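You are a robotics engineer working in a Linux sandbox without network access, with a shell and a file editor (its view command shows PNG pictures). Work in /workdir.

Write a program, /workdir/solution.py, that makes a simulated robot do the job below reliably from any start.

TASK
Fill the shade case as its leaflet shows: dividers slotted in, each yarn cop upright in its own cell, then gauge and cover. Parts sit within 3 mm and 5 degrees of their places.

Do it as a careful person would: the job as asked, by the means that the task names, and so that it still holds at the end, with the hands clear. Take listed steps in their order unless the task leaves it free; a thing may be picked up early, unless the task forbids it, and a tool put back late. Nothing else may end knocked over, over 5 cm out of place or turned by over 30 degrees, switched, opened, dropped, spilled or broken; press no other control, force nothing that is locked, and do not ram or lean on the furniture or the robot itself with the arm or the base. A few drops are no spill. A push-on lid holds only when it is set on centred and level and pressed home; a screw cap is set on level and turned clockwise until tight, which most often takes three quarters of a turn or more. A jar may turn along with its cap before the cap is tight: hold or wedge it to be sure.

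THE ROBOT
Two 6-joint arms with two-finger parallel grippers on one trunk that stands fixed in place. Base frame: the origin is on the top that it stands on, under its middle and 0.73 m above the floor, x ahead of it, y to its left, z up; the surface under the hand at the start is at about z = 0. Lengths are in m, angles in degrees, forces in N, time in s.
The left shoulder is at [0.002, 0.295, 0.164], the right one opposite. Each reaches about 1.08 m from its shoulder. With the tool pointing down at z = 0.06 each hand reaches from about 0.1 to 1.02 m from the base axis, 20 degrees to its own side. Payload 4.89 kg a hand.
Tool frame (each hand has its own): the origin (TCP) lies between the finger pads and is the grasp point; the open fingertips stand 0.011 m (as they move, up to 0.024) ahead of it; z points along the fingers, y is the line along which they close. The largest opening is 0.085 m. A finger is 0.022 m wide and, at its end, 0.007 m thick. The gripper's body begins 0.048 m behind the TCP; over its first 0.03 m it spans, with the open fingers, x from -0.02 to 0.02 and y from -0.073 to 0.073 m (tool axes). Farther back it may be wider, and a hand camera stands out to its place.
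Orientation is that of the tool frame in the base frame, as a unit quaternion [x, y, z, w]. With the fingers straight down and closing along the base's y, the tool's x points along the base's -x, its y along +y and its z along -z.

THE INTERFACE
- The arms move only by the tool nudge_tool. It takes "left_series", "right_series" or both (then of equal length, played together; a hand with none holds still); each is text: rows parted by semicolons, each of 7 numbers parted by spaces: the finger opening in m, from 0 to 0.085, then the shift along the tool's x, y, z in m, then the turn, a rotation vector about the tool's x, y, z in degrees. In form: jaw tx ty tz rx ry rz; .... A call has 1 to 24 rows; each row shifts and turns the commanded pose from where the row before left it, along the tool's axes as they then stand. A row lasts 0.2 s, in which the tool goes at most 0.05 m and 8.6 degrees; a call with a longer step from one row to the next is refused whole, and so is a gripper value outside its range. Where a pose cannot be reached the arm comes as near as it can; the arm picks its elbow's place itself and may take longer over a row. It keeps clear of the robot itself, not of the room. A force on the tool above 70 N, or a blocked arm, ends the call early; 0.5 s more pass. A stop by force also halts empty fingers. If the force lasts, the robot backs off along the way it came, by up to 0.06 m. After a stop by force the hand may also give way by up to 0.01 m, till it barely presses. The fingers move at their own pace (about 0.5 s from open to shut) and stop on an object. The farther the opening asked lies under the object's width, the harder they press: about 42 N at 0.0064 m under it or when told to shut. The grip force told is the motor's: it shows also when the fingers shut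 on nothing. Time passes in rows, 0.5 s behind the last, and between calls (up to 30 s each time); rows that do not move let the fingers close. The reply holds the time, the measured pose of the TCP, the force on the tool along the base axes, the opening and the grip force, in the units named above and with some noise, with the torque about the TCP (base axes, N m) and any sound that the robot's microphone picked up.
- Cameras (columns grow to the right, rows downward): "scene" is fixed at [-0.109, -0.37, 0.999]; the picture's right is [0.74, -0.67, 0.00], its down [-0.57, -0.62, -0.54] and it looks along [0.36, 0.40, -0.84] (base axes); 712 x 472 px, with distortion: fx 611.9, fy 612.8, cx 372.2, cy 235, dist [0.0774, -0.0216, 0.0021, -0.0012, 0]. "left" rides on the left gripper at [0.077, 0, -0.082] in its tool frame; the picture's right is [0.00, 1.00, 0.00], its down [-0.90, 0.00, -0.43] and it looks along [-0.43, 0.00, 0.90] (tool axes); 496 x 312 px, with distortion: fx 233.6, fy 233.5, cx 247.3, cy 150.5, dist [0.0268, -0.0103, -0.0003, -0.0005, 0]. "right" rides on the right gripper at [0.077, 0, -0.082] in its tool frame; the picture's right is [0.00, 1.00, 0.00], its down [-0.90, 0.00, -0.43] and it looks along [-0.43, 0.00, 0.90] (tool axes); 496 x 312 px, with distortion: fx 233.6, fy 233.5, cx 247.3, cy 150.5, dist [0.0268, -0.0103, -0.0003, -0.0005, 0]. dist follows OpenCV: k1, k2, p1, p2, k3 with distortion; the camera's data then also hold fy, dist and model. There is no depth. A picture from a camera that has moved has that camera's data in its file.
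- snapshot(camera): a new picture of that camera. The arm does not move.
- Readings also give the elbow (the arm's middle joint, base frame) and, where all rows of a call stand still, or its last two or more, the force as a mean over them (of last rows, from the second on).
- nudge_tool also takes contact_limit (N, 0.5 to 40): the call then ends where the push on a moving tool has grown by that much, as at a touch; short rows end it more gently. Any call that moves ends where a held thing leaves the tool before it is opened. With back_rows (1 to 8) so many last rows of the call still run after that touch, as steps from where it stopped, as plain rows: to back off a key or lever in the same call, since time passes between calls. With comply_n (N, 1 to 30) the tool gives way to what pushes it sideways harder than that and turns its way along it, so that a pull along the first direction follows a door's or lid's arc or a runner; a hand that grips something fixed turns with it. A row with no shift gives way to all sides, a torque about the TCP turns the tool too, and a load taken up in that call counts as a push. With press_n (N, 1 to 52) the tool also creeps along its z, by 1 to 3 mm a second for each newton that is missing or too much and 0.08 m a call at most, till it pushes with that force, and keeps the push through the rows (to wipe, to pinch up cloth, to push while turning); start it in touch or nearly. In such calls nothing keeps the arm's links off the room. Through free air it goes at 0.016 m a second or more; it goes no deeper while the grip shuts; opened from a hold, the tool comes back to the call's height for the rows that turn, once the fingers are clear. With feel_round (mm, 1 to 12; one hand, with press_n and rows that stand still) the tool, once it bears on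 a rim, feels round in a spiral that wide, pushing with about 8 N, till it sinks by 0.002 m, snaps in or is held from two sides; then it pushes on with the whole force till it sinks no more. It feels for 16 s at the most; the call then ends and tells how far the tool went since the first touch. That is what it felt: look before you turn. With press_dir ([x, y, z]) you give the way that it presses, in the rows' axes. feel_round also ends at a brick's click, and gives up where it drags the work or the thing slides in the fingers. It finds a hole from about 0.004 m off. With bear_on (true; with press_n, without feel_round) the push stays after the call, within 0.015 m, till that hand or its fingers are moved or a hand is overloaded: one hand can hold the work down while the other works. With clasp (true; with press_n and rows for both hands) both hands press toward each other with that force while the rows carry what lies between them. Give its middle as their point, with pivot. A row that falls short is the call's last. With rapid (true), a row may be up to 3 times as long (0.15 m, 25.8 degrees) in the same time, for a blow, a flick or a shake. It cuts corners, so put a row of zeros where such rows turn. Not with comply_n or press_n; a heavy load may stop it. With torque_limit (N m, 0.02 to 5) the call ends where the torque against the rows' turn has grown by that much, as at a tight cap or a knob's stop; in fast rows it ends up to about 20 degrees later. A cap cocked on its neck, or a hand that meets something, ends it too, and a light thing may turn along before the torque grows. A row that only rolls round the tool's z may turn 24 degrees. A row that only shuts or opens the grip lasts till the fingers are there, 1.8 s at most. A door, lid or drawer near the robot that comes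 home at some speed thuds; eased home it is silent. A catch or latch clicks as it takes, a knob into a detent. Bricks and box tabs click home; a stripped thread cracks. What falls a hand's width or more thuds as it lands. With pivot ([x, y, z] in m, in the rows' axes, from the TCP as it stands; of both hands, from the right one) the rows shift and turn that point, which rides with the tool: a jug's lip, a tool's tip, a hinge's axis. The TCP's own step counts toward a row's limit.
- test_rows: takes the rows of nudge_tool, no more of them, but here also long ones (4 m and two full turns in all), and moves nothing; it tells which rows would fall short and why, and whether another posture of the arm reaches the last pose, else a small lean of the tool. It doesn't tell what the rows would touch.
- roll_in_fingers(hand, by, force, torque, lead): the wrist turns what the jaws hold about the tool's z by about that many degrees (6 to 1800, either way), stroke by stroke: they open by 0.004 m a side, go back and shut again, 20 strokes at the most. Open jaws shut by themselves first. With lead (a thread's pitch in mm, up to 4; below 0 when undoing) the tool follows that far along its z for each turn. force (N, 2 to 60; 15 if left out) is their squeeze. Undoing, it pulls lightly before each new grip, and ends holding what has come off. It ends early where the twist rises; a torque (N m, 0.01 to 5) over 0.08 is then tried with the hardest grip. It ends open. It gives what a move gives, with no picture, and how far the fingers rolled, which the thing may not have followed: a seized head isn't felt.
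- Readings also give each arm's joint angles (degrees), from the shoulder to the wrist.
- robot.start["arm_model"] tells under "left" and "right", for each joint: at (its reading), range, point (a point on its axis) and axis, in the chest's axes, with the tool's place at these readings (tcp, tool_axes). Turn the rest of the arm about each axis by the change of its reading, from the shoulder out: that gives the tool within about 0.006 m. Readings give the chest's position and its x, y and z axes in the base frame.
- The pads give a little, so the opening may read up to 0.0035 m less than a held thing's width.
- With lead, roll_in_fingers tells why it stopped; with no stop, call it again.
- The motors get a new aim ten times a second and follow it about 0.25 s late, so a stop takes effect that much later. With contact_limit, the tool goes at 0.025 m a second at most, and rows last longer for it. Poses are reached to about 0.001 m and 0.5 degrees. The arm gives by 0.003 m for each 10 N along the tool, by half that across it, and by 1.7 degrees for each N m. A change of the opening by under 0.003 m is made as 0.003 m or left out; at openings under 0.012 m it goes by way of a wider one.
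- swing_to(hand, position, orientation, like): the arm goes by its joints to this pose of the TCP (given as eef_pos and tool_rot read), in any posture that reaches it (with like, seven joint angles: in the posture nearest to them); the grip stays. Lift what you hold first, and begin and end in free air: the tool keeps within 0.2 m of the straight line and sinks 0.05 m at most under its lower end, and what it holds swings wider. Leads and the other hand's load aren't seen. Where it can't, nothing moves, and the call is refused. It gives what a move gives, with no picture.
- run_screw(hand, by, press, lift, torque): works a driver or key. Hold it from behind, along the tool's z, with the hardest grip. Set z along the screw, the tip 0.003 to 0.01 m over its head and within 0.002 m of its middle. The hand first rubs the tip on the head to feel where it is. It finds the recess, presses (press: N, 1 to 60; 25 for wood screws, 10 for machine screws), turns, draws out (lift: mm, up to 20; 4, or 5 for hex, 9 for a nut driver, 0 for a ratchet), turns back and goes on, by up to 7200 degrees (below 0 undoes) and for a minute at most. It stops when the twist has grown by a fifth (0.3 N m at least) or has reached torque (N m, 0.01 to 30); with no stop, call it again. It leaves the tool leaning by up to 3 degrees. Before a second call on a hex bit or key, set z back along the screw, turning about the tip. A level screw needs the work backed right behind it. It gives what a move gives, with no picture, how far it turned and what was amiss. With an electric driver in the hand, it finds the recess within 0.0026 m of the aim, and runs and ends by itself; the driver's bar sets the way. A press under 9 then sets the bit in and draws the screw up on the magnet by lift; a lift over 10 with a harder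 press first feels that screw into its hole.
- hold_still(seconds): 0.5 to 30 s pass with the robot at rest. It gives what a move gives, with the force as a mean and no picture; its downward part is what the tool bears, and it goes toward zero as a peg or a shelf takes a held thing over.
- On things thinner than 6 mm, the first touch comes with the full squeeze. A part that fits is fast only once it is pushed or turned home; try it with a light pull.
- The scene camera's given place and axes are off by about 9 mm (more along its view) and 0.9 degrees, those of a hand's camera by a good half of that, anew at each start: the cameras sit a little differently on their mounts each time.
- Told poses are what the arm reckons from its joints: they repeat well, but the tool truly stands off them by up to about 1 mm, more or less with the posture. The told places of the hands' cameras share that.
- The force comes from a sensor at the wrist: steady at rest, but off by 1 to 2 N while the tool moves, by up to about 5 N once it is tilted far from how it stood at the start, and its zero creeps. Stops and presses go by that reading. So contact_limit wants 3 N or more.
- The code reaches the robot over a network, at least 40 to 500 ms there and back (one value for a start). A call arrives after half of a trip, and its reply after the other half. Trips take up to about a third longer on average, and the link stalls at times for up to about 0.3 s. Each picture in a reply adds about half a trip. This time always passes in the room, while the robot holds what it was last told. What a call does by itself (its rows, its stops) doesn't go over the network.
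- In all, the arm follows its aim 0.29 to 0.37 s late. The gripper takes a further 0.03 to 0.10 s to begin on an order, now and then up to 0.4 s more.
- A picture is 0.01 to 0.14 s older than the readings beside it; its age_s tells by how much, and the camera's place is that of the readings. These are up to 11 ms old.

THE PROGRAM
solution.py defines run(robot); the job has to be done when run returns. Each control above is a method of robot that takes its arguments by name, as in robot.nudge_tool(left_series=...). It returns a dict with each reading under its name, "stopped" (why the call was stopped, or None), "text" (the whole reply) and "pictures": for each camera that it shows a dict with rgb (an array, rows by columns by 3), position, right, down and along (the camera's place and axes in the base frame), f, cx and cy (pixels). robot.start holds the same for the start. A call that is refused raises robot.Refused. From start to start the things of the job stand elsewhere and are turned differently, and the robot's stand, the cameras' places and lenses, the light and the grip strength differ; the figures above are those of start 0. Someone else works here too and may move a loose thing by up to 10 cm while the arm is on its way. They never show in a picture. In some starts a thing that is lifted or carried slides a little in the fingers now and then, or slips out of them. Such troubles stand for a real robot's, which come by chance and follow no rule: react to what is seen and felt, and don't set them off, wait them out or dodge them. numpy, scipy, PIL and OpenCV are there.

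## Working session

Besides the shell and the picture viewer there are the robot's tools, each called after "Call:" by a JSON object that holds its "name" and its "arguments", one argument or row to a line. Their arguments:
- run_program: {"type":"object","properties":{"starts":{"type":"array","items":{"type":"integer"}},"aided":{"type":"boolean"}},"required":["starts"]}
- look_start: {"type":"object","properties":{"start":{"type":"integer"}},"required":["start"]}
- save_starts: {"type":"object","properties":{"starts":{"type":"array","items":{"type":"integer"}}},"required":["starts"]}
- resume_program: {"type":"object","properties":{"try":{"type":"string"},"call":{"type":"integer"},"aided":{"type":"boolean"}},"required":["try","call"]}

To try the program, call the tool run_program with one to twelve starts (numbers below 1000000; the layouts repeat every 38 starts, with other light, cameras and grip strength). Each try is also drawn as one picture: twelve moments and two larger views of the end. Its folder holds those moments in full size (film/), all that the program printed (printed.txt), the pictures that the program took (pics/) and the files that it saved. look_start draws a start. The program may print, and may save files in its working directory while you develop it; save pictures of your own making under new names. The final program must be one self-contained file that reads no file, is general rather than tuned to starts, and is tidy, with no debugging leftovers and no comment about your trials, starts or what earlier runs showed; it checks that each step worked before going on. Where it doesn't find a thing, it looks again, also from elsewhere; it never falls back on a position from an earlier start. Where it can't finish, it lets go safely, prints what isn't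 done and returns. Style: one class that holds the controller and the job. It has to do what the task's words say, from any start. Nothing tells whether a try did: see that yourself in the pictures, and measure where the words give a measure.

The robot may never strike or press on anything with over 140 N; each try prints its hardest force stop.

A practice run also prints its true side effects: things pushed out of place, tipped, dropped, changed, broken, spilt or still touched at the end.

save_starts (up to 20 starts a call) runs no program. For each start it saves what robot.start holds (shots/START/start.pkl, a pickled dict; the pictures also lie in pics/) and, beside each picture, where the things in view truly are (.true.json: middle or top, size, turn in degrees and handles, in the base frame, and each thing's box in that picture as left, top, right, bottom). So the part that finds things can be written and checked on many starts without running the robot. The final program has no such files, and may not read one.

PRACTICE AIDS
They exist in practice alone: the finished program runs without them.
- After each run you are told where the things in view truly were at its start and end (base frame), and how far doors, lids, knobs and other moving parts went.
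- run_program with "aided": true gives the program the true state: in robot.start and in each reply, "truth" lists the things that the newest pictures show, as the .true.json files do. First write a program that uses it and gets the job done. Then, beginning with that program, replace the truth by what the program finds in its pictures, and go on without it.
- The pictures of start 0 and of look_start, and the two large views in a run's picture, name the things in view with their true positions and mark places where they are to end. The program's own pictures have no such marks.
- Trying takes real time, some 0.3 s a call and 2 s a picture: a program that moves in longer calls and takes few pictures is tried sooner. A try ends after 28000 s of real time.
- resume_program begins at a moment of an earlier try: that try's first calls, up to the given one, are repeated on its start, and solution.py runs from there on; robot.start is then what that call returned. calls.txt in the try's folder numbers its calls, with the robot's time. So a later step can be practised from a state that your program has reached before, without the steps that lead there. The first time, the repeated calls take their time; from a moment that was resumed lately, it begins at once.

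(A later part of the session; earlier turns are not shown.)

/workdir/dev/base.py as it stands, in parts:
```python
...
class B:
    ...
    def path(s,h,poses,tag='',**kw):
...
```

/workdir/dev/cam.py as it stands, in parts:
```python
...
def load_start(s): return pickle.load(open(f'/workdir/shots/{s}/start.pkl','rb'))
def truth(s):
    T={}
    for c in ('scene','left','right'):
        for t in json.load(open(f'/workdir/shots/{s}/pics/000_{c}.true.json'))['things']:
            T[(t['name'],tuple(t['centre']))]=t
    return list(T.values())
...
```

```bash
cd /workdir; cat dev/casefit.py; cat dev/ba.py | head -40; sed -n '/^def run/,$p' solution.py; cat runs/009_start0/printed.txt | head -100
```

```text
import sys,glob; sys.path.insert(0,'dev')
from ba import *
np.set_printoptions(suppress=True,precision=3,linewidth=180)
names='xb xf yo xi yi gw sx sw sl px0 px1 py pz pitch bias'.split()
D0=np.array([0.081,-0.0975,0.1067,0.0735,0.0987,0.0025,-0.0855,0.003,0.0355,0.089,-0.1055,0.115,-0.032,0.05,0])
def seg(a,b,n,dark,tag):
    a=np.array(a,float);b=np.array(b,float);t=(np.arange(n)+.5)/n
    return [(a+(b-a)*k,(b-a)/np.linalg.norm(b-a),np.array(dark,float),tag) for k in t]
def model(D):
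    xb,xf,yo,xi,yi,gw,sx,sw,sl,px0,px1,py,pz,pt,_=D
    E=[]
    E+=seg([xb,-.1,0],[xb,.1,0],30,[-1,0,0],0)+seg([xf,-.1,0],[xf,.1,0],30,[1,0,0],1)
    for s in (1,-1):
        E+=seg([-.09,s*yo,0],[.075,s*yo,0],25,[0,-s,0],2)
        for c in (-.075,-.025,.025,.075): E+=seg([s*xi,c-.019,0],[s*xi,c+.019,0],6,[-s,0,0],3)
        for c in (-.05,0,.05): E+=seg([c-.019,s*yi,0],[c+.019,s*yi,0],6,[0,-s,0],4)
        for t in (1,-1):
            for c in (-1,0,1): E+=seg([s*xi,c*pt+t*gw,-.003],[s*xi,c*pt+t*gw,-.026],4,[0,-t,0],5)
            for c in (-.5,.5): E+=seg([c*pt+t*gw,s*yi,-.003],[c*pt+t*gw,s*yi,-.026],4,[-t,0,0],6)
        E+=seg([sx+s*sw,-.032,0],[sx+s*sw,.032,0],12,[-s,0,0],7)+seg([sx-.001,s*sl,0],[sx+.001,s*sl,0],2,[0,-s,0],8)
    return [np.array(a) for a in zip(*E)]
def visible(P,tag,dark,c):
    v=np.ones(len(P),bool); to=c-P
    o=tag<=2; v[o]=((to*dark).sum(1)>0.3*to[:,2])[o]
    i=(tag==3)|(tag==4); v[i]=((to*dark).sum(1)>0.1*to[:,2])[i]
    g=tag==5; v[g]=(-to[:,0]*np.sign(P[:,0])>0.3*to[:,2])[g]
    g=tag==6; v[g]=(-to[:,1]*np.sign(P[:,1])>0.3*to[:,2])[g]
    return v
MASK=np.full((312,496),255,np.uint8)
cv2.fillPoly(MASK,[np.array([[0,235],[80,240],[125,190],[172,188],[172,312],[0,312]]),np.array([[496,235],[416,240],[371,190],[322,188],[322,312],[496,312]])],0)
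MASK[:3]=0;MASK[-3:]=0;MASK[:,:3]=0;MASK[:,-3:]=0
def search(g,uv,n,rng):
    s=np.arange(-rng-1,rng+1.01,0.5); t=np.c_[-n[:,1],n[:,0]]
    prof=0
    for k in (-1,0,1):
        q=(uv+k*t)[:,None]+s[None,:,None]*n[:,None]
        prof=prof+cv2.remap(g,q[...,0].astype('f4'),q[...,1].astype('f4'),cv2.INTER_CUBIC)/3
    d=(prof[:,:-2]-prof[:,2:]); s=s[1:-1]
    k=np.argmax(d[:,1:-1]*np.exp(-.5*(s[1:-1]/rng)**2),1)+1; i=np.arange(len(d))
    for _ in range(2):
        k=np.clip(k+(d[i,k+1]>d[i,k])*1-(d[i,k-1]>d[i,k])*1,1,d.shape[1]-2)
    a,b,c=d[i,k-1],d[i,k],d[i,k+1]
    off=s[k]+0.5*np.clip(0.5*(a-c)/np.minimum(a-2*b+c,-1e-9),-1,1)
    return off,b*(b>=a)*(b>=c)
def run(P,x,free,gamma=1.0,verbose=True):
    G=[((cv2.cvtColor(p['rgb'],cv2.COLOR_RGB2GRAY)/255.)**gamma*255).astype('f4') for p in P]
    def world(x):
        M=model(x[10:]); R=Rot.from_euler('z',x[9]).as_matrix(); return M,R,x[6:9]
    for rng in (8,4,2,2,1.5):
        M,Rw,o=world(x); obs=[]
        for p,g in zip(P,G):
            R,c=corr(p,x[:6]); X=M[0]@Rw.T+o
            uv=proj(p,X,R,c); t=proj(p,X+1e-4*M[1]@Rw.T,R,c)-uv; t/=np.linalg.norm(t,axis=1,keepdims=True)
            n=np.c_[-t[:,1],t[:,0]]; n*=np.sign(((proj(p,X+1e-4*M[2]@Rw.T,R,c)-uv)*n).sum(1))[:,None]
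            v=visible(M[0],M[3],M[2],(c-o)@Rw)&(MASK[np.clip(uv[:,1].astype(int),0,311),np.clip(uv[:,0].astype(int),0,495)]>0)
            if rng>3: v&=M[3]<5
            off,st=search(g,uv,n,rng); v&=st>3*(1 if gamma==1 else .4)
            obs.append((v,uv[v]+off[v,None]*n[v],n[v]))
        def res(z):
            y=x.copy();y[free]=z; M,Rw,o=world(y); X=M[0]@Rw.T+o
            return np.concatenate([((q-proj(p,X[v],*corr(p,y[:6])))*n).sum(1)-y[-1] for p,(v,q,n) in zip(P,obs)])
        r=least_squares(res,x[free],loss='cauchy',f_scale=max(.25,rng/6),x_scale='jac'); x=x.copy();x[free]=r.x
    e=r.fun; tag=np.concatenate([M[3][v] for v,_,_ in obs]); vi=np.concatenate([np.full(v.sum(),i) for i,(v,_,_) in enumerate(obs)])
    if verbose:
        print('n',len(e),'mad',np.median(abs(e)),'mount',x[:3]*1000,np.degrees(x[3:6]),'case',x[6:9]*1000,np.degrees(x[9]))
        print(dict(zip(names,np.round(x[10:]*1000,2).tolist())))
        print('tag',[(t,int((tag==t).sum()),round(float(np.median(e[tag==t])),2),round(float(np.median(abs(e[tag==t]))),2)) for t in range(9) if (tag==t).any()])
        print('view',np.array([np.median(abs(e[vi==i])) for i in range(len(P))]))
    return x
if __name__=='__main__':
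    ld=lambda g:[pickle.load(open(f,'rb'))['pic'] for f in sorted(glob.glob(g))]
    L=ld('runs/005_start0/L*.pkl')+ld('runs/004_start0/c*.pkl');R=ld('runs/005_start0/R*.pkl')
    x0=np.r_[np.zeros(6),0.356,0.091,0.047,0,D0]
    free=list(range(10))+[10+names.index(k) for k in 'xb xf yo xi yi gw sx sw sl bias'.split()]
    for gam in (1,2.2):
        x=run(L,x0,list(range(10)),gam,False); xl=run(L,x,free+[10+names.index('pitch')],gam)
        x=run(R,x0,list(range(10)),gam,False); xr=run(R,x,free,gam)
        if gam==1: pickle.dump(dict(left=xl[:6],right=xr[:6]),open('dev/m0.pkl','wb'))
import sys,glob; sys.path.insert(0,'dev')
from cam import *
from scipy.spatial.transform import Rotation as Rot
from scipy.optimize import least_squares
def corr(p,m):
    R,c=RC(p); return R@Rot.from_rotvec(m[3:]).as_matrix(), c+R@m[:3]
def fingermask():
    m=np.full((312,496),255,np.uint8)
    cv2.fillPoly(m,[np.array([[0,245],[90,250],[135,190],[175,190],[175,312],[0,312]]),np.array([[496,245],[410,250],[365,190],[320,190],[320,312],[496,312]])],0)
    return m
def tri(Rs,cs,ds):
    A=0;b=0
    for c,d in zip(cs,ds):
        d=d/np.linalg.norm(d,axis=1,keepdims=True)
        P=np.eye(3)-d[:,:,None]*d[:,None,:]; A=A+P; b=b+P@c
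    return np.linalg.solve(A+1e-9*np.eye(3),b[...,None])[...,0]
def calib(P):
    sift=cv2.SIFT_create(contrastThreshold=0.015)
    F=[]
    for p in P:
        g=cv2.cvtColor(p['rgb'],cv2.COLOR_RGB2GRAY)
        k,d=sift.detectAndCompute(g,fingermask()); F.append((np.array([a.pt for a in k])-0.25,d))
    pairs=[]
    for i in range(len(P)):
        for j in range(i):
            ms=[a for a,b in cv2.BFMatcher().knnMatch(F[i][1],F[j][1],k=2) if a.distance<0.75*b.distance]
            if len(ms)<8: continue
            ni=rays(P[i],F[i][0][[a.queryIdx for a in ms]],np.eye(3)); nj=rays(P[j],F[j][0][[a.trainIdx for a in ms]],np.eye(3))
            if np.linalg.norm(P[i]['position']-P[j]['position'])>0.03: pairs.append((i,j,ni,nj))
    def res(m,keep=None):
        T=[corr(p,m) for p in P]; out=[]
        for i,j,ni,nj in pairs:
            di=ni@T[i][0].T;dj=nj@T[j][0].T; t=T[j][1]-T[i][1]
            a=np.cross(t,dj);b=np.cross(di,t)
            e=(di*a).sum(1)/np.sqrt(((a@T[i][0])[:,:2]**2).sum(1)+((b@T[j][0])[:,:2]**2).sum(1))
            out.append(e*233)
        return np.concatenate(out)
    m=np.zeros(6)
    for sc in (5,2,0.7,0.4):
        m=least_squares(res,m,loss='cauchy',f_scale=sc,x_scale=0.005).x
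def run(robot):
    b=B(robot); h='right'
    b.go('left',[0.5,0.5,0.3],DOWN)
    R=Rz(90)@DOWN
    b.go(h,[0.36,0.0,0.2],R,jaw=0.025)
    b.go(h,[0.275,0.345,0.12],R,wait=2); b.snap(h,'a0')
    b.go(h,[0.275,0.345,0.051],contact_limit=6)
    b.go(h,jaw=0.0,wait=2); b.snap(h,'a2')
    b.go(h,[0.275,0.345,0.12],step=0.02)
    C=np.array([0.3556+0.025,0.0899,0.0477])
    g=np.array([0,-0.025,0.040])  # tcp relative to the middle of the lower edge
    def pose(dx,dy,dz,yaw,pitch):
        # pivot: the lower corner A at -y
        A=C+[dx/1000,-0.1005+dy/1000,dz/1000]; Q=Rz(yaw)@Rx(pitch)
        return A+Q@(g+[0,0.1005,0]),Q@R
    b.go(h,*pose(0,0,20,0,0),wait=2); b.snap(h,'c0')
    rng=np.random.default_rng(0)
    for k in range(8):
        ex,ey,et=np.round(rng.uniform(-1,1,3)*[1,1,0.4],2) if k else (0,0,0)
        print('--- errors',ex,ey,et)
        P=lambda dx,dy,dz,yaw,pitch: pose(dx+ex,dy+ey,dz,yaw+et,pitch)
        b.go(h,*P(0,1.0,4,0,1.5),tag='over')
        b.go(h,*P(0,1.0,-3,0,1.5),step=0.002,contact_limit=3,tag='touch')
        z=(b.cmd[h][0][2]-P(0,1,0,0,1.5)[0][2])*1000
        b.path(h,[P(dx,1.0,z,0,1.5) for dx in (0,0,.5,1,1.5,1,.5,0,-.5,-1,-1.5,-1,-.5,0)],press_n=4,tag='wigA')
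        z=(b.cmd[h][0][2]-P(0,1,0,0,1.5)[0][2])*1000; print('z',z)
        if z>-15:
            b.path(h,[P(0,dy,z,yw,1.5) for dy,yw in ((0,0),(-1,0),(-1.5,0),(-1.5,.25),(-1.5,.5),(-1.5,.75),(-1.5,.5),(-1.5,.25),(-1.5,0),(-1.5,-.25),(-1.5,-.5),(-1.5,-.75),(-1.5,-.5),(-1.5,-.25),(-1,0),(0,0))],press_n=4,tag='wigB')
            z=(b.cmd[h][0][2]-P(0,0,0,0,1.5)[0][2])*1000; print('z',z)
        b.go(h,*P(0,0,z-1,0,0),tag='level')
        b.go(h,*P(0,0,-34,0,0),step=0.003,contact_limit=10,tag='down')
        if k<2: b.snap(h,'d%d'%k)
        b.go(h,*P(0,0,6,0,0),step=0.01,tag='up')
    b.go(h,*pose(0,0,20,0,0),wait=2); b.snap(h,'c1')
 left at [0.5001 0.5013 0.3   ] err [0.1 1.3 0. ] [-0.34  0.    0.23] F [0.3, -0.5, 0.7] [0.1, 0.04, 0.02] w 0.0853 0.1 t 2.9 []
 right at [0.3597 0.0001 0.1994] err [-0.3  0.1 -0.6] [-0.   -0.16  0.08] F [-0.4, 0.2, 0.2] [-0.04, -0.07, 0.01] w 0.0244 0.1 t 6.2 []
 right at [0.2753 0.3446 0.1195] err [ 0.3 -0.4 -0.5] [ 0.08 -0.08  0.  ] F [-0.8, -0.3, 0.2] [0.04, -0.12, 0.01] w 0.0244 0.1 t 9.1 []
 right at [0.2758 0.3445 0.0507] err [ 0.8 -0.5 -0.3] [ 0.08 -0.08  0.  ] F [-0.5, -0.1, 0.9] [0.02, -0.07, 0.02] w 0.0244 0.1 t 12.8 []
 right at [0.2757 0.3445 0.0507] err [ 0.7 -0.5 -0.3] [ 0.08 -0.08  0.  ] F [-0.8, 0.1, 1.0] [0.0, -0.11, 0.01] w 0.004 38.5 t 14.4 []
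 right at [0.2755 0.3443 0.1193] err [ 0.5 -0.7 -0.7] [ 0.08 -0.08  0.  ] F [-1.1, -0.3, -0.3] [0.05, -0.15, -0.01] w 0.004 37.8 t 16.1 []
 right at [0.3813 0.0649 0.1068] err [ 0.7  0.  -0.9] [ 0.08 -0.08  0.  ] F [-0.4, 0.7, -0.1] [-0.1, -0.06, 0.01] w 0.004 38.2 t 18.6 []
--- errors 0 0 0
over right at [0.3814 0.0647 0.0926] err [ 0.8 -0.1 -1.1] [ 0.04 -0.08 -0.  ] F [-0.6, 0.6, -0.1] [-0.1, -0.09, 0.01] w 0.004 37.9 t 19.7 []
STOP stopped in row 4 (right hand): the force on the tool changed by as much as was asked; the commanded pose now lies on the row's line, as far along as the tool got
touch right at [0.381  0.0651 0.0884] err [0.4 0.3 1.7] [-0.04  0.   -0.16] F [-1.3, -0.1, -0.1] [0.07, -0.02, -0.06] w 0.004 37.7 t 21.3 []
wigA right at [0.3799 0.0647 0.0803] err [-0.7 -0.1 -8.1] [ 0.04 -0.08 -0.  ] F [-0.4, 0.0, 1.2] [0.01, -0.08, 0.01] t 24.9
z -9.362652596266715
wigB right at [0.3808 0.0634 0.0716] err [ 0.2 -0.4 -8.7] [-0.37 -0.    0.16] F [-2.6, -0.7, 0.6] [-0.03, -0.07, -0.12] t 28.8
z -18.062652596266716
level right at [0.3808 0.0653 0.0693] err [0.2 0.4 0.7] [-0.   -0.16  0.16] F [-1.1, -0.9, 1.0] [-0.01, -0.06, -0.02] w 0.004 38.1 t 29.7 []
down right at [0.3808 0.0652 0.0566] err [0.2 0.3 2.9] [ 0.08 -0.08  0.16] F [-2.1, 0.0, 7.6] [-0.18, -0.16, 0.05] w 0.004 38.0 t 31.4 []
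up right at [0.3805 0.0653 0.0942] err [-0.1  0.4  0.5] [-0.08 -0.08  0.16] F [-0.2, 0.2, -0.3] [-0.03, -0.03, -0.01] w 0.004 38.4 t 33.4 []
--- errors 0.27 -0.46 -0.37
over right at [0.3815 0.0645 0.0939] err [0.1 0.1 0.2] [-0.2  -0.16 -0.04] F [-0.6, 0.1, -0.5] [0.0, -0.08, 0.01] w 0.004 37.7 t 34.3 []
touch right at [0.3812 0.0644 0.0875] err [-0.2  0.   0.8] [-0.2   0.01 -0.03] F [-0.9, 0.0, -0.4] [0.0, -0.1, -0.01] w 0.004 37.8 t 35.8 []
wigA right at [0.3812 0.0647 0.0798] err [-0.2  0.3 -6.9] [0.12 0.   0.21] F [-2.0, -1.6, 1.6] [-0.05, -0.02, 0.09] t 39.4
z -9.86265259626673
wigB right at [0.3812 0.0636 0.0729] err [-0.2  0.2 -6.9] [-0.2   0.16  0.21] F [-3.5, 0.2, 0.6] [-0.08, -0.06, 0.08] t 43.3
z -16.76265259626672
level right at [0.381  0.0644 0.0707] err [-0.4 -0.   0.8] [ 0.24 -0.08  0.29] F [-3.4, -2.1, 2.3] [0.01, -0.01, 0.04] w 0.004 37.8 t 44.2 []
STOP stopped in row 6 (right hand): the force on the tool changed by as much as was asked; the commanded pose now lies on the row's line, as far along as the tool got
down right at [0.381  0.0656 0.0564] err [-0.4  1.2  2.7] [-0.   -0.16  0.37] F [-1.0, 0.0, 1.9] [-0.02, -0.08, 0.03] w 0.004 37.6 t 46.5 []
up right at [0.3821 0.0634 0.0938] err [ 0.7 -1.   0.1] [ 0.    0.16 -0.28] F [-0.9, 0.5, -0.5] [-0.07, -0.13, -0.01] w 0.004 37.8 t 48.2 []
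--- errors -0.97 0.63 0.33
over right at [0.3806 0.0647 0.0934] err [ 1.4 -0.8 -0.3] [ 0.2   0.24 -0.33] F [-0.4, 0.5, -0.2] [-0.08, -0.06, 0.0] w 0.004 38.2 t 49.1 []
touch right at [0.3801 0.0651 0.0871] err [ 0.9 -0.4  0.4] [ 0.12  0.16 -0.17] F [0.0, 1.1, 0.0] [-0.16, -0.15, 0.06] w 0.004 37.8 t 50.6 []
wigA right at [0.3798 0.0653 0.0822] err [ 0.6 -0.2 -4.5] [ 0.93  0.16 -0.33] F [-1.0, 0.8, 3.1] [0.35, -0.12, 0.03] t 54.2
z -7.462652596266716
wigB right at [0.3798 0.0651 0.0817] err [ 0.6  0.6 -0.5] [ 0.93  0.   -0.41] F [-0.6, 3.5, 4.5] [0.37, -0.03, 0.04] t 58.1
z -7.962652596266717
level right at [0.3803 0.0659 0.0791] err [1.1 0.4 0.4] [ 0.65  0.33 -0.49] F [-0.4, -0.8, 4.2] [0.34, -0.11, 0.05] w 0.004 37.7 t 59.0 []
STOP stopped in row 7 (right hand): the force on the tool changed by as much as was asked; the commanded pose now lies on the row's line, as far along as the tool got
down right at [0.3802 0.0656 0.0679] err [ 1.   0.1 14.2] [ 0.65  0.33 -0.33] F [0.0, 0.2, 1.4] [-0.07, -0.06, 0.04] w 0.004 37.9 t 61.1 []
up right at [0.3785 0.0654 0.0938] err [-0.7 -0.1  0.1] [-0.4  -0.08  0.16] F [-0.1, 0.0, -0.7] [-0.01, -0.02, 0.0] w 0.004 37.3 t 62.4 []
--- errors 0.21 0.46 0.03
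over right at [0.3801 0.0652 0.0936] err [-0.7 -0.1 -0.1] [-0.45 -0.08 -0.03] F [-1.0, 0.5, -0.1] [-0.05, -0.16, 0.0] w 0.004 38.0 t 63.3 []
touch right at [0.3798 0.0654 0.0862] err [-1.   0.1 -0.5] [-0.45 -0.08 -0.03] F [-0.2, 0.3, -0.1] [-0.04, -0.03, 0.01] w 0.004 38.1 t 64.8 []
wigA right at [0.3802 0.0654 0.0717] err [ -0.6   0.1 -15. ] [-0.53  0.   -0.19] F [-2.1, 0.1, 0.7] [-0.07, -0.15, -0.06] t 68.4
z -17.962652596266725
level right at [0.3805 0.0663 0.0693] err [-0.3  0.9  0.6] [-0.24 -0.08  0.29] F [-0.3, 1.1, 2.1] [0.06, 0.01, -0.05] w 0.004 38.1 t 69.3 []
STOP stopped in row 4 (right hand): the force on the tool changed by as much as was asked; the commanded pose now lies on the row's line, as far along as the tool got
down right at [0.3802 0.0658 0.0679] err [-0.6  0.4 14.2] [ 0.24 -0.08  0.29] F [-0.6, 0.2, 1.4] [0.1, -0.06, 0.01] w 0.004 38.3 t 70.7 []
up right at [0.3807 0.0653 0.0936] err [-0.1 -0.1 -0.1] [-0.97 -0.   -0.19] F [-1.0, 0.2, 0.1] [-0.03, -0.17, -0.01] w 0.004 37.8 t 72.0 []
--- errors 0.87 0.63 -0.4
over right at [0.3814 0.0657 0.093 ] err [-0.6  0.2 -0.7] [-1.01  0.01 -0.25] F [-0.2, 0.5, -0.4] [-0.07, -0.04, 0.0] w 0.004 38.1 t 72.9 []
touch right at [0.3819 0.066  0.0866] err [-0.1  0.5 -0.1] [-1.01  0.01 -0.25] F [-0.9, 0.3, 0.1] [-0.02, -0.14, 0.01] w 0.004 37.3 t 74.5 []
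wigA right at [0.3816 0.0664 0.0713] err [ -0.4   0.9 -15.4] [-1.18  0.01 -0.41] F [-1.5, 0.9, 0.4] [-0.14, -0.12, -0.05] t 78.0
z -18.36265259626671
level right at [0.382  0.066  0.0692] err [0.  0.5 0.9] [-0.4   0.08 -0.25] F [-2.0, -1.0, 2.6] [0.3, -0.05, -0.15] w 0.004 38.2 t 78.9 []
STOP stopped in row 3 (right hand): the force on the tool changed by as much as was asked; the commanded pose now lies on the row's line, as far along as the tool got
down right at [0.382  0.0662 0.068 ] err [ 0.   0.7 14.3] [-0.32 -0.16 -0.25] F [-1.0, -0.7, 1.7] [-0.07, -0.07, -0.04] w 0.004 37.9 t 80.1 []
up right at [0.3813 0.0656 0.0934] err [-0.7  0.1 -0.3] [-0.65  0.16  0.24] F [-0.1, 0.0, 0.1] [-0.01, -0.01, 0.0] w 0.004 37.7 t 81.4 []
--- errors 0.71 -0.93 0.18
over right at [0.3809 0.0639 0.0935] err [-0.2  0.  -0.2] [-0.61  0.07  0.31] F [-0.3, 0.6, -0.5] [-0.08, -0.05, 0.0] w 0.004 37.8 t 82.4 []
touch right at [0.3809 0.0645 0.0872] err [-0.2  0.6  0.5] [-0.53 -0.01  0.31] F [-1.0, 0.3, 0.2] [-0.04, -0.14, 0.01] w 0.004 38.3 t 83.9 []
wigA right at [0.3812 0.0641 0.0774] err [ 0.1  0.2 -9.3] [-0.61  0.08 -0.02] F [-1.7, 0.4, 0.5] [-0.07, -0.01, -0.09] t 87.4
z -12.262652596266715
wigB right at [0.3812 0.064  0.0731] err [ 0.1  1.1 -4.3] [-0.77  0.08 -0.34] F [-1.2, 1.8, 0.3] [-0.1, -0.1, -0.02] t 91.3
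z -16.562652596266712
level right at [0.3808 0.0645 0.0702] err [-0.3  0.5  0.1] [-0.81  0.16 -0.02] F [-1.1, 1.5, 1.2] [-0.07, -0.03, -0.05] w 0.004 37.7 t 92.3 []
STOP stopped in row 4 (right hand): the force on the tool changed by as much as was asked; the commanded pose now lies on the row's line, as far along as the tool got
down right at [0.3806 0.0645 0.0675] err [-0.5  0.5 13.8] [-0.73  0.08 -0.02] F [-0.8, 0.4, 1.1] [-0.03, -0.02, -0.05] w 0.004 38.1 t 93.8 []
up right at [0.381  0.0637 0.0933] err [-0.1 -0.3 -0.4] [0.16 0.   0.14] F [-0.2, -0.3, -0.8] [0.05, -0.03, -0.01] w 0.004 37.8 t 95.2 []
--- errors -0.65 0.73 0.03
over right at [0.3806 0.0654 0.094 ] err [ 0.7 -0.2  0.3] [ 0.12 -0.    0.29] F [-0.4, 0.3, -0.6] [-0.04, -0.07, 0.01] w 0.004 37.8 t 96.1 []
touch right at [0.3803 0.0654 0.0865] err [ 0.4 -0.2 -0.2] [-0.04 -0.    0.29] F [-0.3, 0.0, 0.6] [0.0, -0.04, 0.02] w 0.004 38.5 t 97.6 []
wigA right at [0.3794 0.066  0.0707] err [ -0.5   0.4 -16. ] [ 0.12 -0.    0.29] F [-0.1, 0.4, 0.5] [-0.06, -0.02, 0.02] t 101.2
z -18.96265259626673
level right at [0.3799 0.0663 0.0682] err [-0.   0.7  0.5] [-0.08 -0.08  0.29] F [-0.3, 0.1, 2.3] [-0.03, -0.05, 0.02] w 0.004 37.3 t 102.1 []
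STOP stopped in row 3 (right hand): the force on the tool changed by as much as was asked; the commanded pose now lies on the row's line, as far along as the tool got
down right at [0.3801 0.0663 0.0679] err [ 0.2  0.7 14.2] [-0.32 -0.16  0.29] F [-0.8, -0.4, 1.9] [-0.02, -0.12, 0.02] w 0.004 37.6 t 103.2 []
up right at [0.38   0.065  0.0933] err [ 0.1 -0.6 -0.4] [ 0.32  0.   -0.19] F [-0.1, 0.6, -1.4] [-0.08, -0.03, 0.0] w 0.004 37.7 t 104.6 []
--- errors -0.4 -0.15 -0.38
over right at [0.3808 0.0641 0.0933] err [ 0.1 -0.6 -0.4] [ 0.44  0.01 -0.27] F [0.1, 0.2, 0.0] [-0.03, 0.01, 0.0] w 0.004 38.0 t 105.5 []
touch right at [0.3807 0.0641 0.0867] err [ 0.  -0.6  0. ] [ 0.44  0.01 -0.27] F [-0.2, -0.3, 0.3] [0.05, -0.04, 0.02] w 0.004 37.7 t 107.0 []
wigA right at [0.3809 0.0654 0.0709] err [  0.2   0.7 -15.8] [ 0.36  0.09 -0.27] F [-0.4, 0.2, -0.3] [-0.04, -0.07, 0.0] t 110.6
z -18.762652596266708
level right at [0.381  0.0652 0.0686] err [0.3 0.5 0.7] [ 0.32 -0.   -0.43] F [-0.1, -0.5, 1.1] [0.0, 0.1, -0.03] w 0.004 38.1 t 111.5 []
STOP stopped in row 3 (right hand): the force on the tool changed by as much as was asked; the commanded pose now lies on the row's line, as far along as the tool got
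down right at [0.3811 0.0656 0.068 ] err [ 0.4  0.9 14.3] [ 0.16 -0.   -0.43] F [0.0, -0.2, 0.8] [-0.04, -0.02, 0.01] w 0.004 38.1 t 112.8 []
up right at [0.3806 0.0636 0.0936] err [-0.1 -1.1 -0.1] [0.41 0.24 0.06] F [-1.3, -0.2, -0.3] [0.01, -0.19, 0.01] w 0.004 38.4 t 114.1 []
 right at [0.3807 0.0639 0.1075] err [ 0.1 -1.  -0.2] [0.49 0.32 0.16] F [-0.6, 0.0, -0.5] [0.01, -0.09, 0.0] w 0.004 37.5 t 115.4 []
```

```bash
cd /workdir; ls runs/009_start0 runs/009_start0/film; cat dev/tile.py; python dev/tile.py dev/v/t.png 2 2 1 runs/009_start0/c0.png runs/009_start0/c1.png runs/009_start0/d0.png runs/009_start0/d1.png
```

```text
runs/009_start0:
a0.pkl
a0.png
a2.pkl
a2.png
c0.pkl
c0.png
c1.pkl
c1.png
calls.txt
d0.pkl
d0.png
d1.pkl
d1.png
film
film.png
pics
printed.txt
solution.py

runs/009_start0/film:
00_0s.png
01_13s.png
02_19s.png
03_31s.png
04_46s.png
05_54s.png
06_68s.png
07_74s.png
08_87s.png
09_101s.png
10_107s.png
11_116s.png
import sys,cv2,numpy as np
# tile.py out cols scale rot files...
out,c,sc,rot=sys.argv[1],int(sys.argv[2]),float(sys.argv[3]),int(sys.argv[4])
ims=[]
for f in sys.argv[5:]:
    im=cv2.imread(f)
    if rot: im=im[::-1,::-1].copy()
    im=cv2.resize(im,None,fx=sc,fy=sc,interpolation=cv2.INTER_CUBIC if sc>1 else cv2.INTER_AREA)
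    cv2.putText(im,f.split('/')[-1][:-4],(5,18),0,0.55,(0,0,255),2)
    ims.append(im)
H=max(i.shape[0] for i in ims);W=max(i.shape[1] for i in ims)
ims=[np.pad(i,((0,H-i.shape[0]),(0,W-i.shape[1]),(0,0))) for i in ims]
while len(ims)%c: ims.append(np.zeros_like(ims[0]))
cv2.imwrite(out,np.vstack([np.hstack(ims[i:i+c]) for i in range(0,len(ims),c)]))
```

View /workdir/dev/v/t.png

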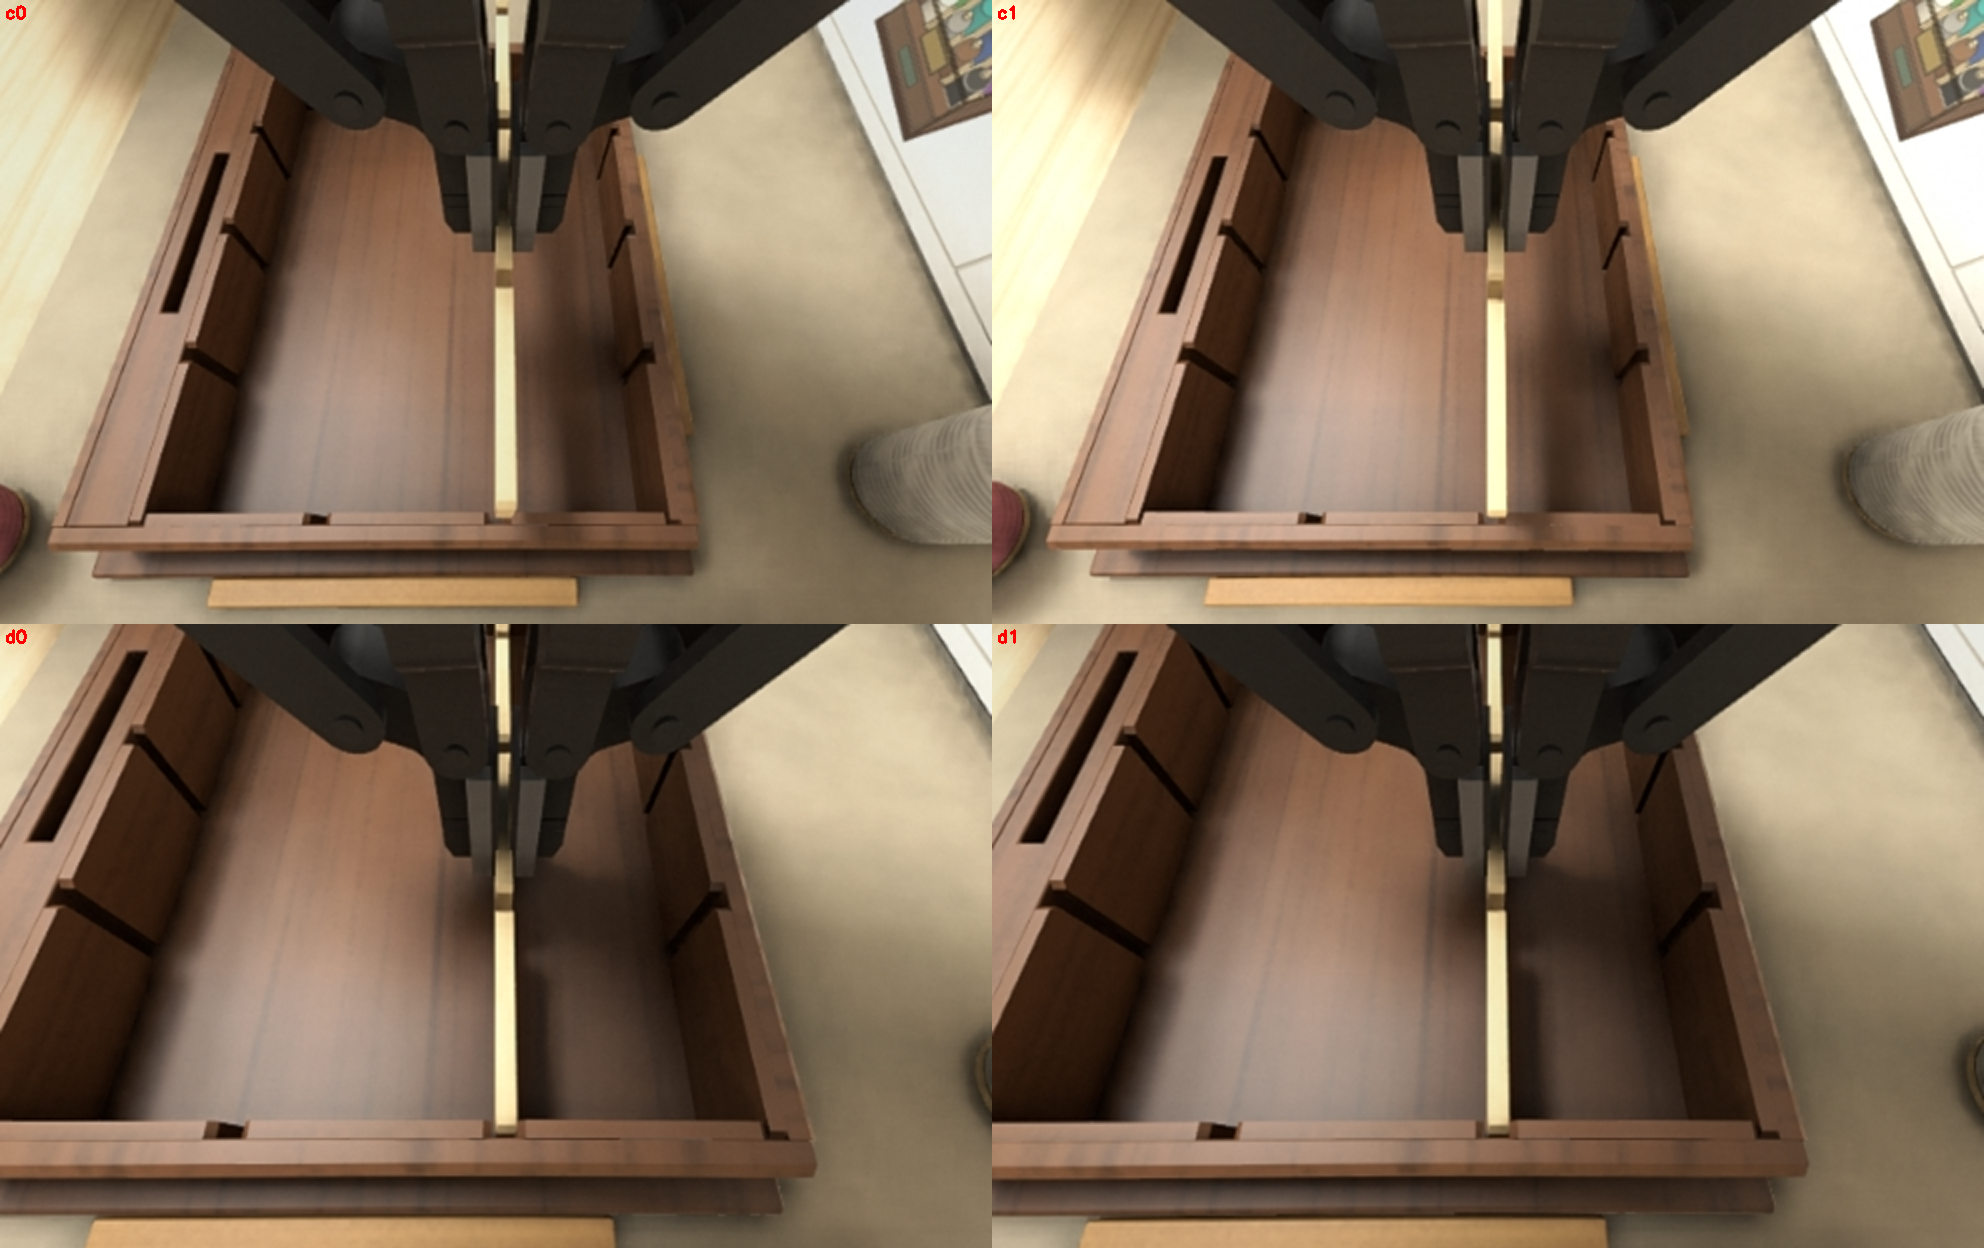

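View /workdir/dev/v/m_scene_12.png

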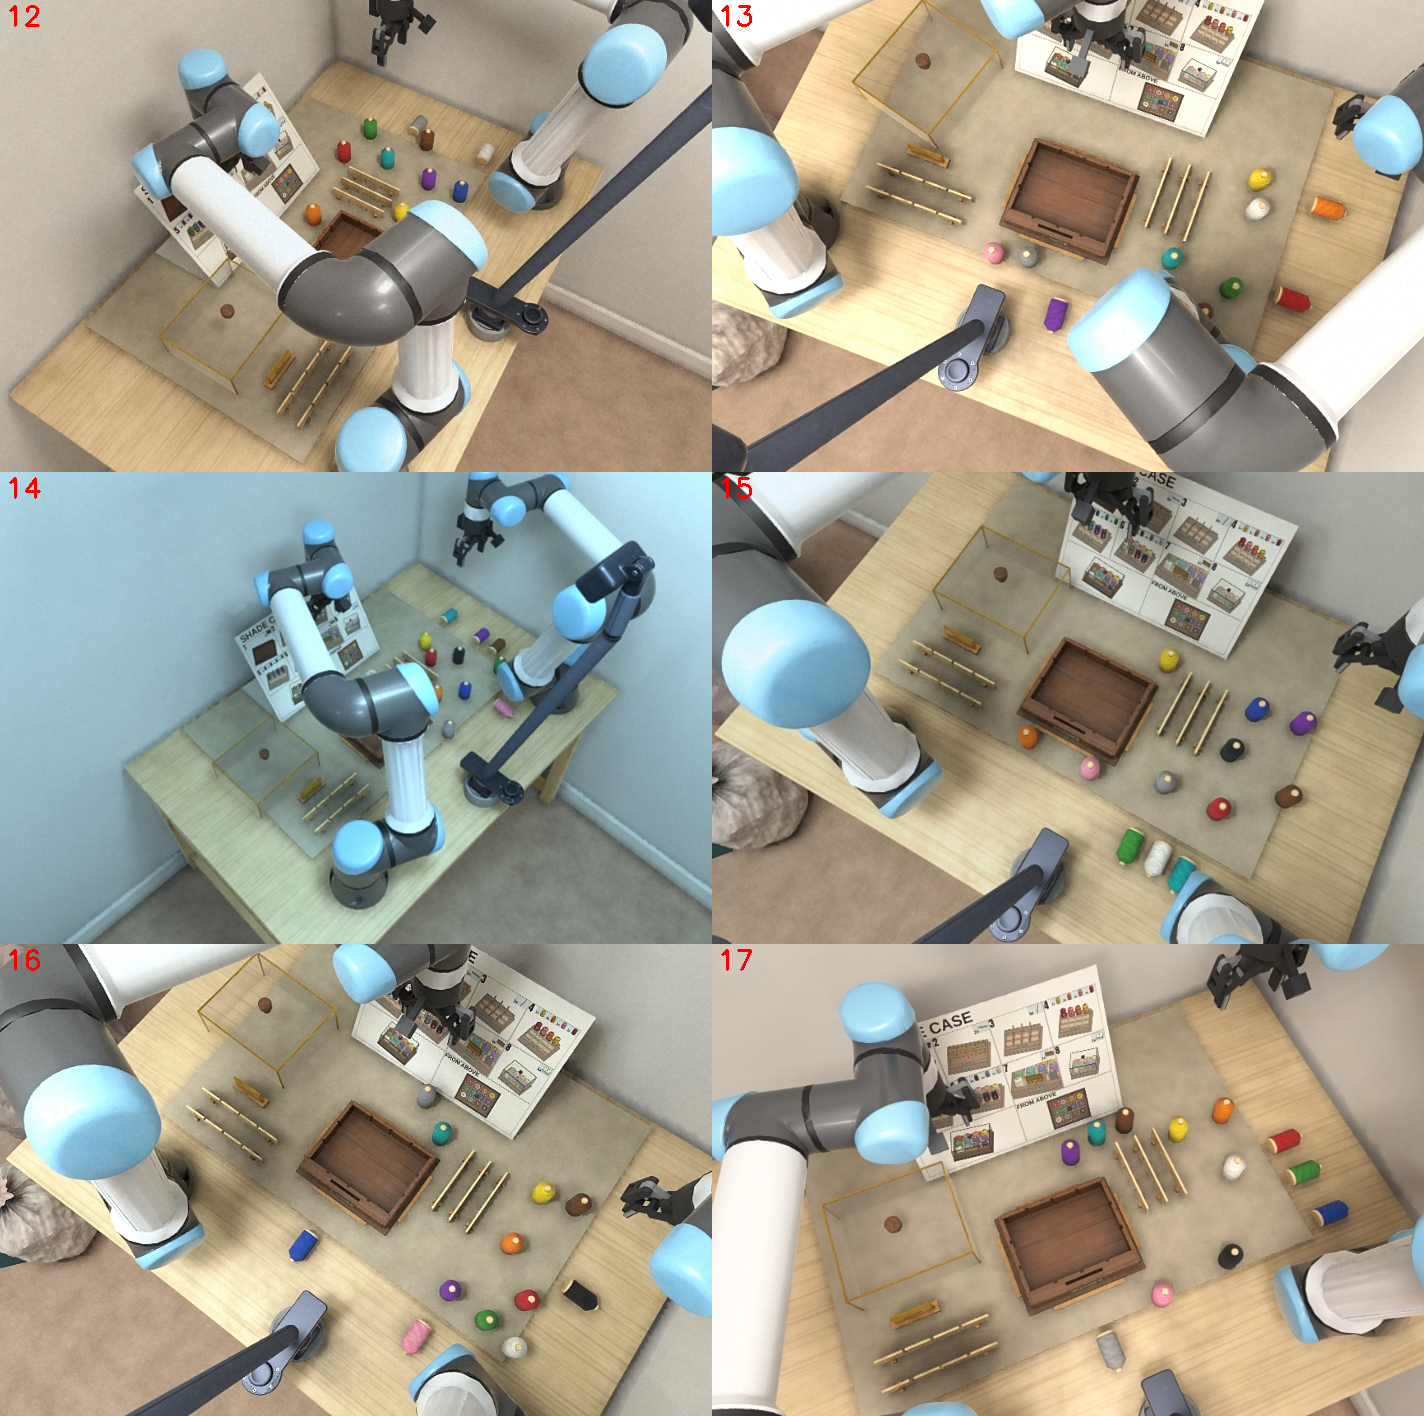

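```bash
cd /workdir; python dev/tile.py dev/v/t.png 5 0.8 1 $(for s in 0 1 2 3 4 5 6 7 8 9 10 11 12 13 14 15 16 17 18 19 20 21 22 23 24; do echo shots/$s/pics/000_right.png; done); python - <<'E'
import sys; sys.path.insert(0,'dev')
from cam import *
for s in range(38):
    for t in truth(s):
        if 'cover' in t['name'] : print(s,t)
E
```

```text
30 {'name': 'clear case cover', 'centre': [0.474, 0.456, 0.062], 'size': [0.222, 0.188, 0.106], 'yaw': -107.0, 'tilt': 0, 'foot_top_z': [0.009, 0.115]}
```

View /workdir/dev/v/t.png

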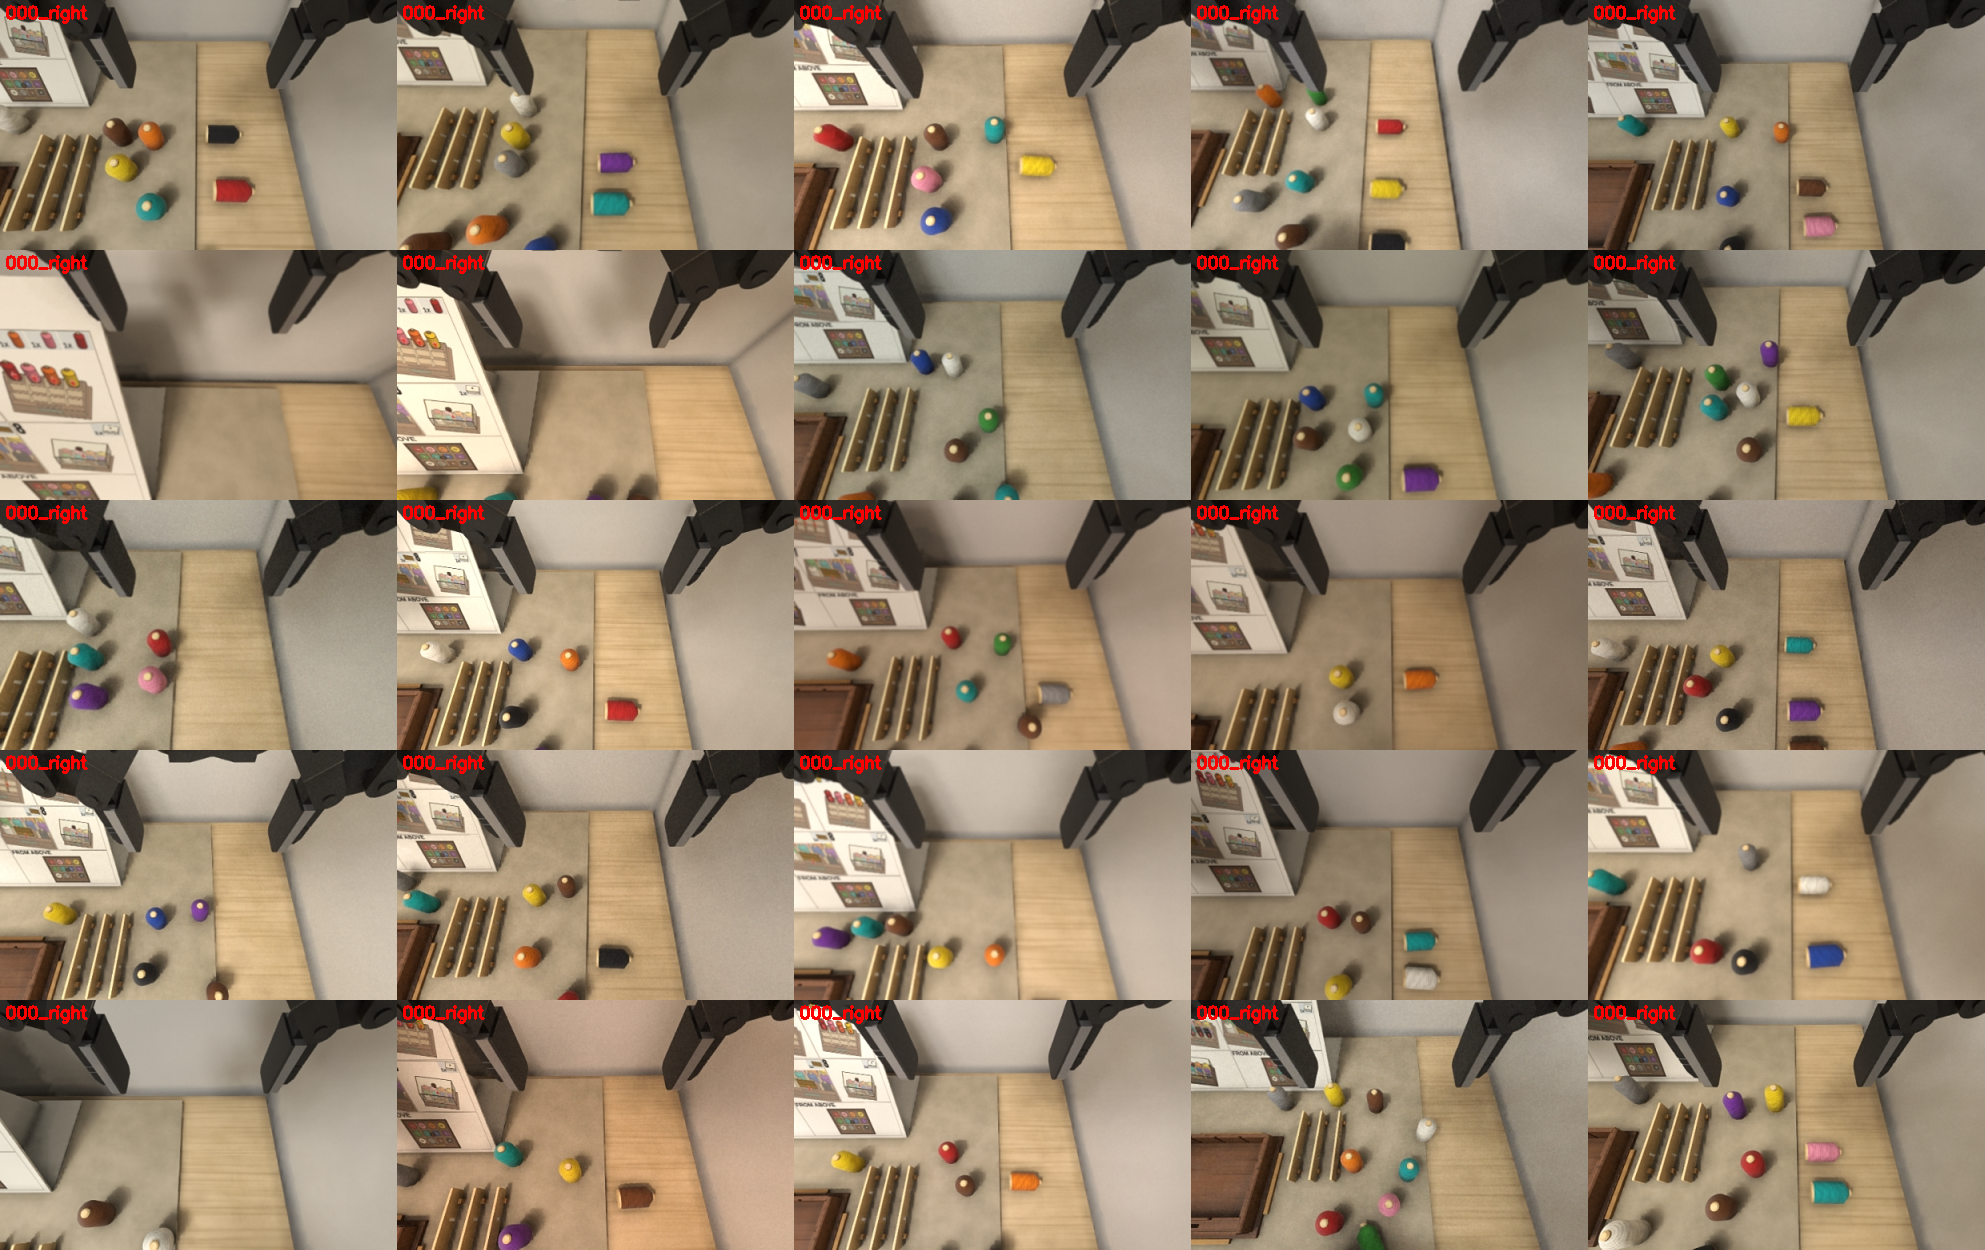

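```bash
cd /workdir; python - <<'E'
import sys; sys.path.insert(0,'dev')
from cam import *
import pprint
s=load_start(0)
pprint.pprint(s['arm_model'],width=200)
print([k for k in s])
for i in range(4):
    d=pickle.load(open(f'runs/005_start0/G{i}.pkl','rb')); r=d['read']
    print(d['pic']['position'],d['pic']['along'],r['left_eef_pos'],r['left_tool_rot'],r['right_eef_pos'],r['right_tool_rot'],r['left_width'],r['right_width'])
for i in range(38):
    s=load_start(i); print(i,np.round(s['pictures']['scene']['position'],2),s['left_eef_pos'],s['right_eef_pos'],s['left_tool_rot'],s['arm_model']['right']['joints'][0]['point'] if 'joints' in s['arm_model']['right'] else '')
E
python dev/tile.py dev/v/t.png 2 2 1 runs/005_start0/G[0-3].png
```

```text
{'left': {'at': [24.91, 16.49, 0.0, 71.03, 87.56, 90.34, 25.17],
          'axis': [[0.0, 0.0, -1.0], [0.4213, 0.9069, 0.0], [0.0, 0.0, 0.0], [0.4213, 0.9069, 0.0], [-0.4213, -0.9069, 0.0], [0.9069, -0.4213, 0.0008], [-0.0033, -0.0051, 1.0]],
          'point': [[0.06, 0.42, 0.0], [0.0019, 0.2948, 0.0], [0.0019, 0.2948, 0.0], [0.1665, 0.3628, 0.4076], [0.5216, 0.1979, 0.4245], [0.4681, 0.0827, 0.4245], [0.5592, 0.0411, 0.3246]],
          'range': [[-170.0, 170.0], [-95.0, 112.0], [0.0, 0.0], [2.0, 164.0], [-66.0, 273.0], [-170.0, 170.0], [-175.0, 175.0]],
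          'slides': [False, False, False, False, False, False, False],
          'tcp': [0.5596, 0.0418, 0.1826],
          'tool_axes': [[-1.0, -0.0044, -0.0033], [-0.0044, 1.0, 0.0051], [0.0033, 0.0051, -1.0]]},
 'right': {'at': [-9.36, -16.77, 0.0, 116.4, 99.65, 89.98, -9.34],
           'axis': [[0.0, 0.0, 1.0], [0.1627, 0.9867, 0.0], [0.0, 0.0, 0.0], [0.1627, 0.9867, 0.0], [-0.1627, -0.9867, 0.0], [-0.9867, 0.1627, -0.0004], [0.0004, 0.0003, -1.0]],
           'point': [[0.06, -0.42, 0.0], [0.0825, -0.2838, 0.0], [0.0825, -0.2838, 0.0], [-0.0598, -0.3931, 0.407], [0.3215, -0.456, 0.3414], [0.3422, -0.3307, 0.3414], [0.4409, -0.347, 0.2414]],
           'range': [[-170.0, 170.0], [-95.0, 112.0], [0.0, 0.0], [2.0, 164.0], [-66.0, 273.0], [-170.0, 170.0], [-175.0, 175.0]],
           'slides': [False, False, False, False, False, False, False],
           'tcp': [0.4409, -0.3469, 0.0994],
           'tool_axes': [[-1.0, 0.0003, -0.0004], [0.0003, 1.0, 0.0003], [0.0004, 0.0003, -1.0]]}}
['stopped', 'text', 'clock', 'left_eef_pos', 'left_tool_rot', 'left_wrist_force', 'left_wrist_torque', 'left_width', 'left_finger_force', 'left_joint angles', 'left_elbow', 'right_eef_pos', 'right_tool_rot', 'right_wrist_force', 'right_wrist_torque', 'right_width', 'right_finger_force', 'right_joint angles', 'right_elbow', 'chest position', 'chest axes', 'pictures', 'arm_model']Traceback (most recent call last):
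  File "<stdin>", line 9, in <module>
KeyError: 'left_eef_pos'
```

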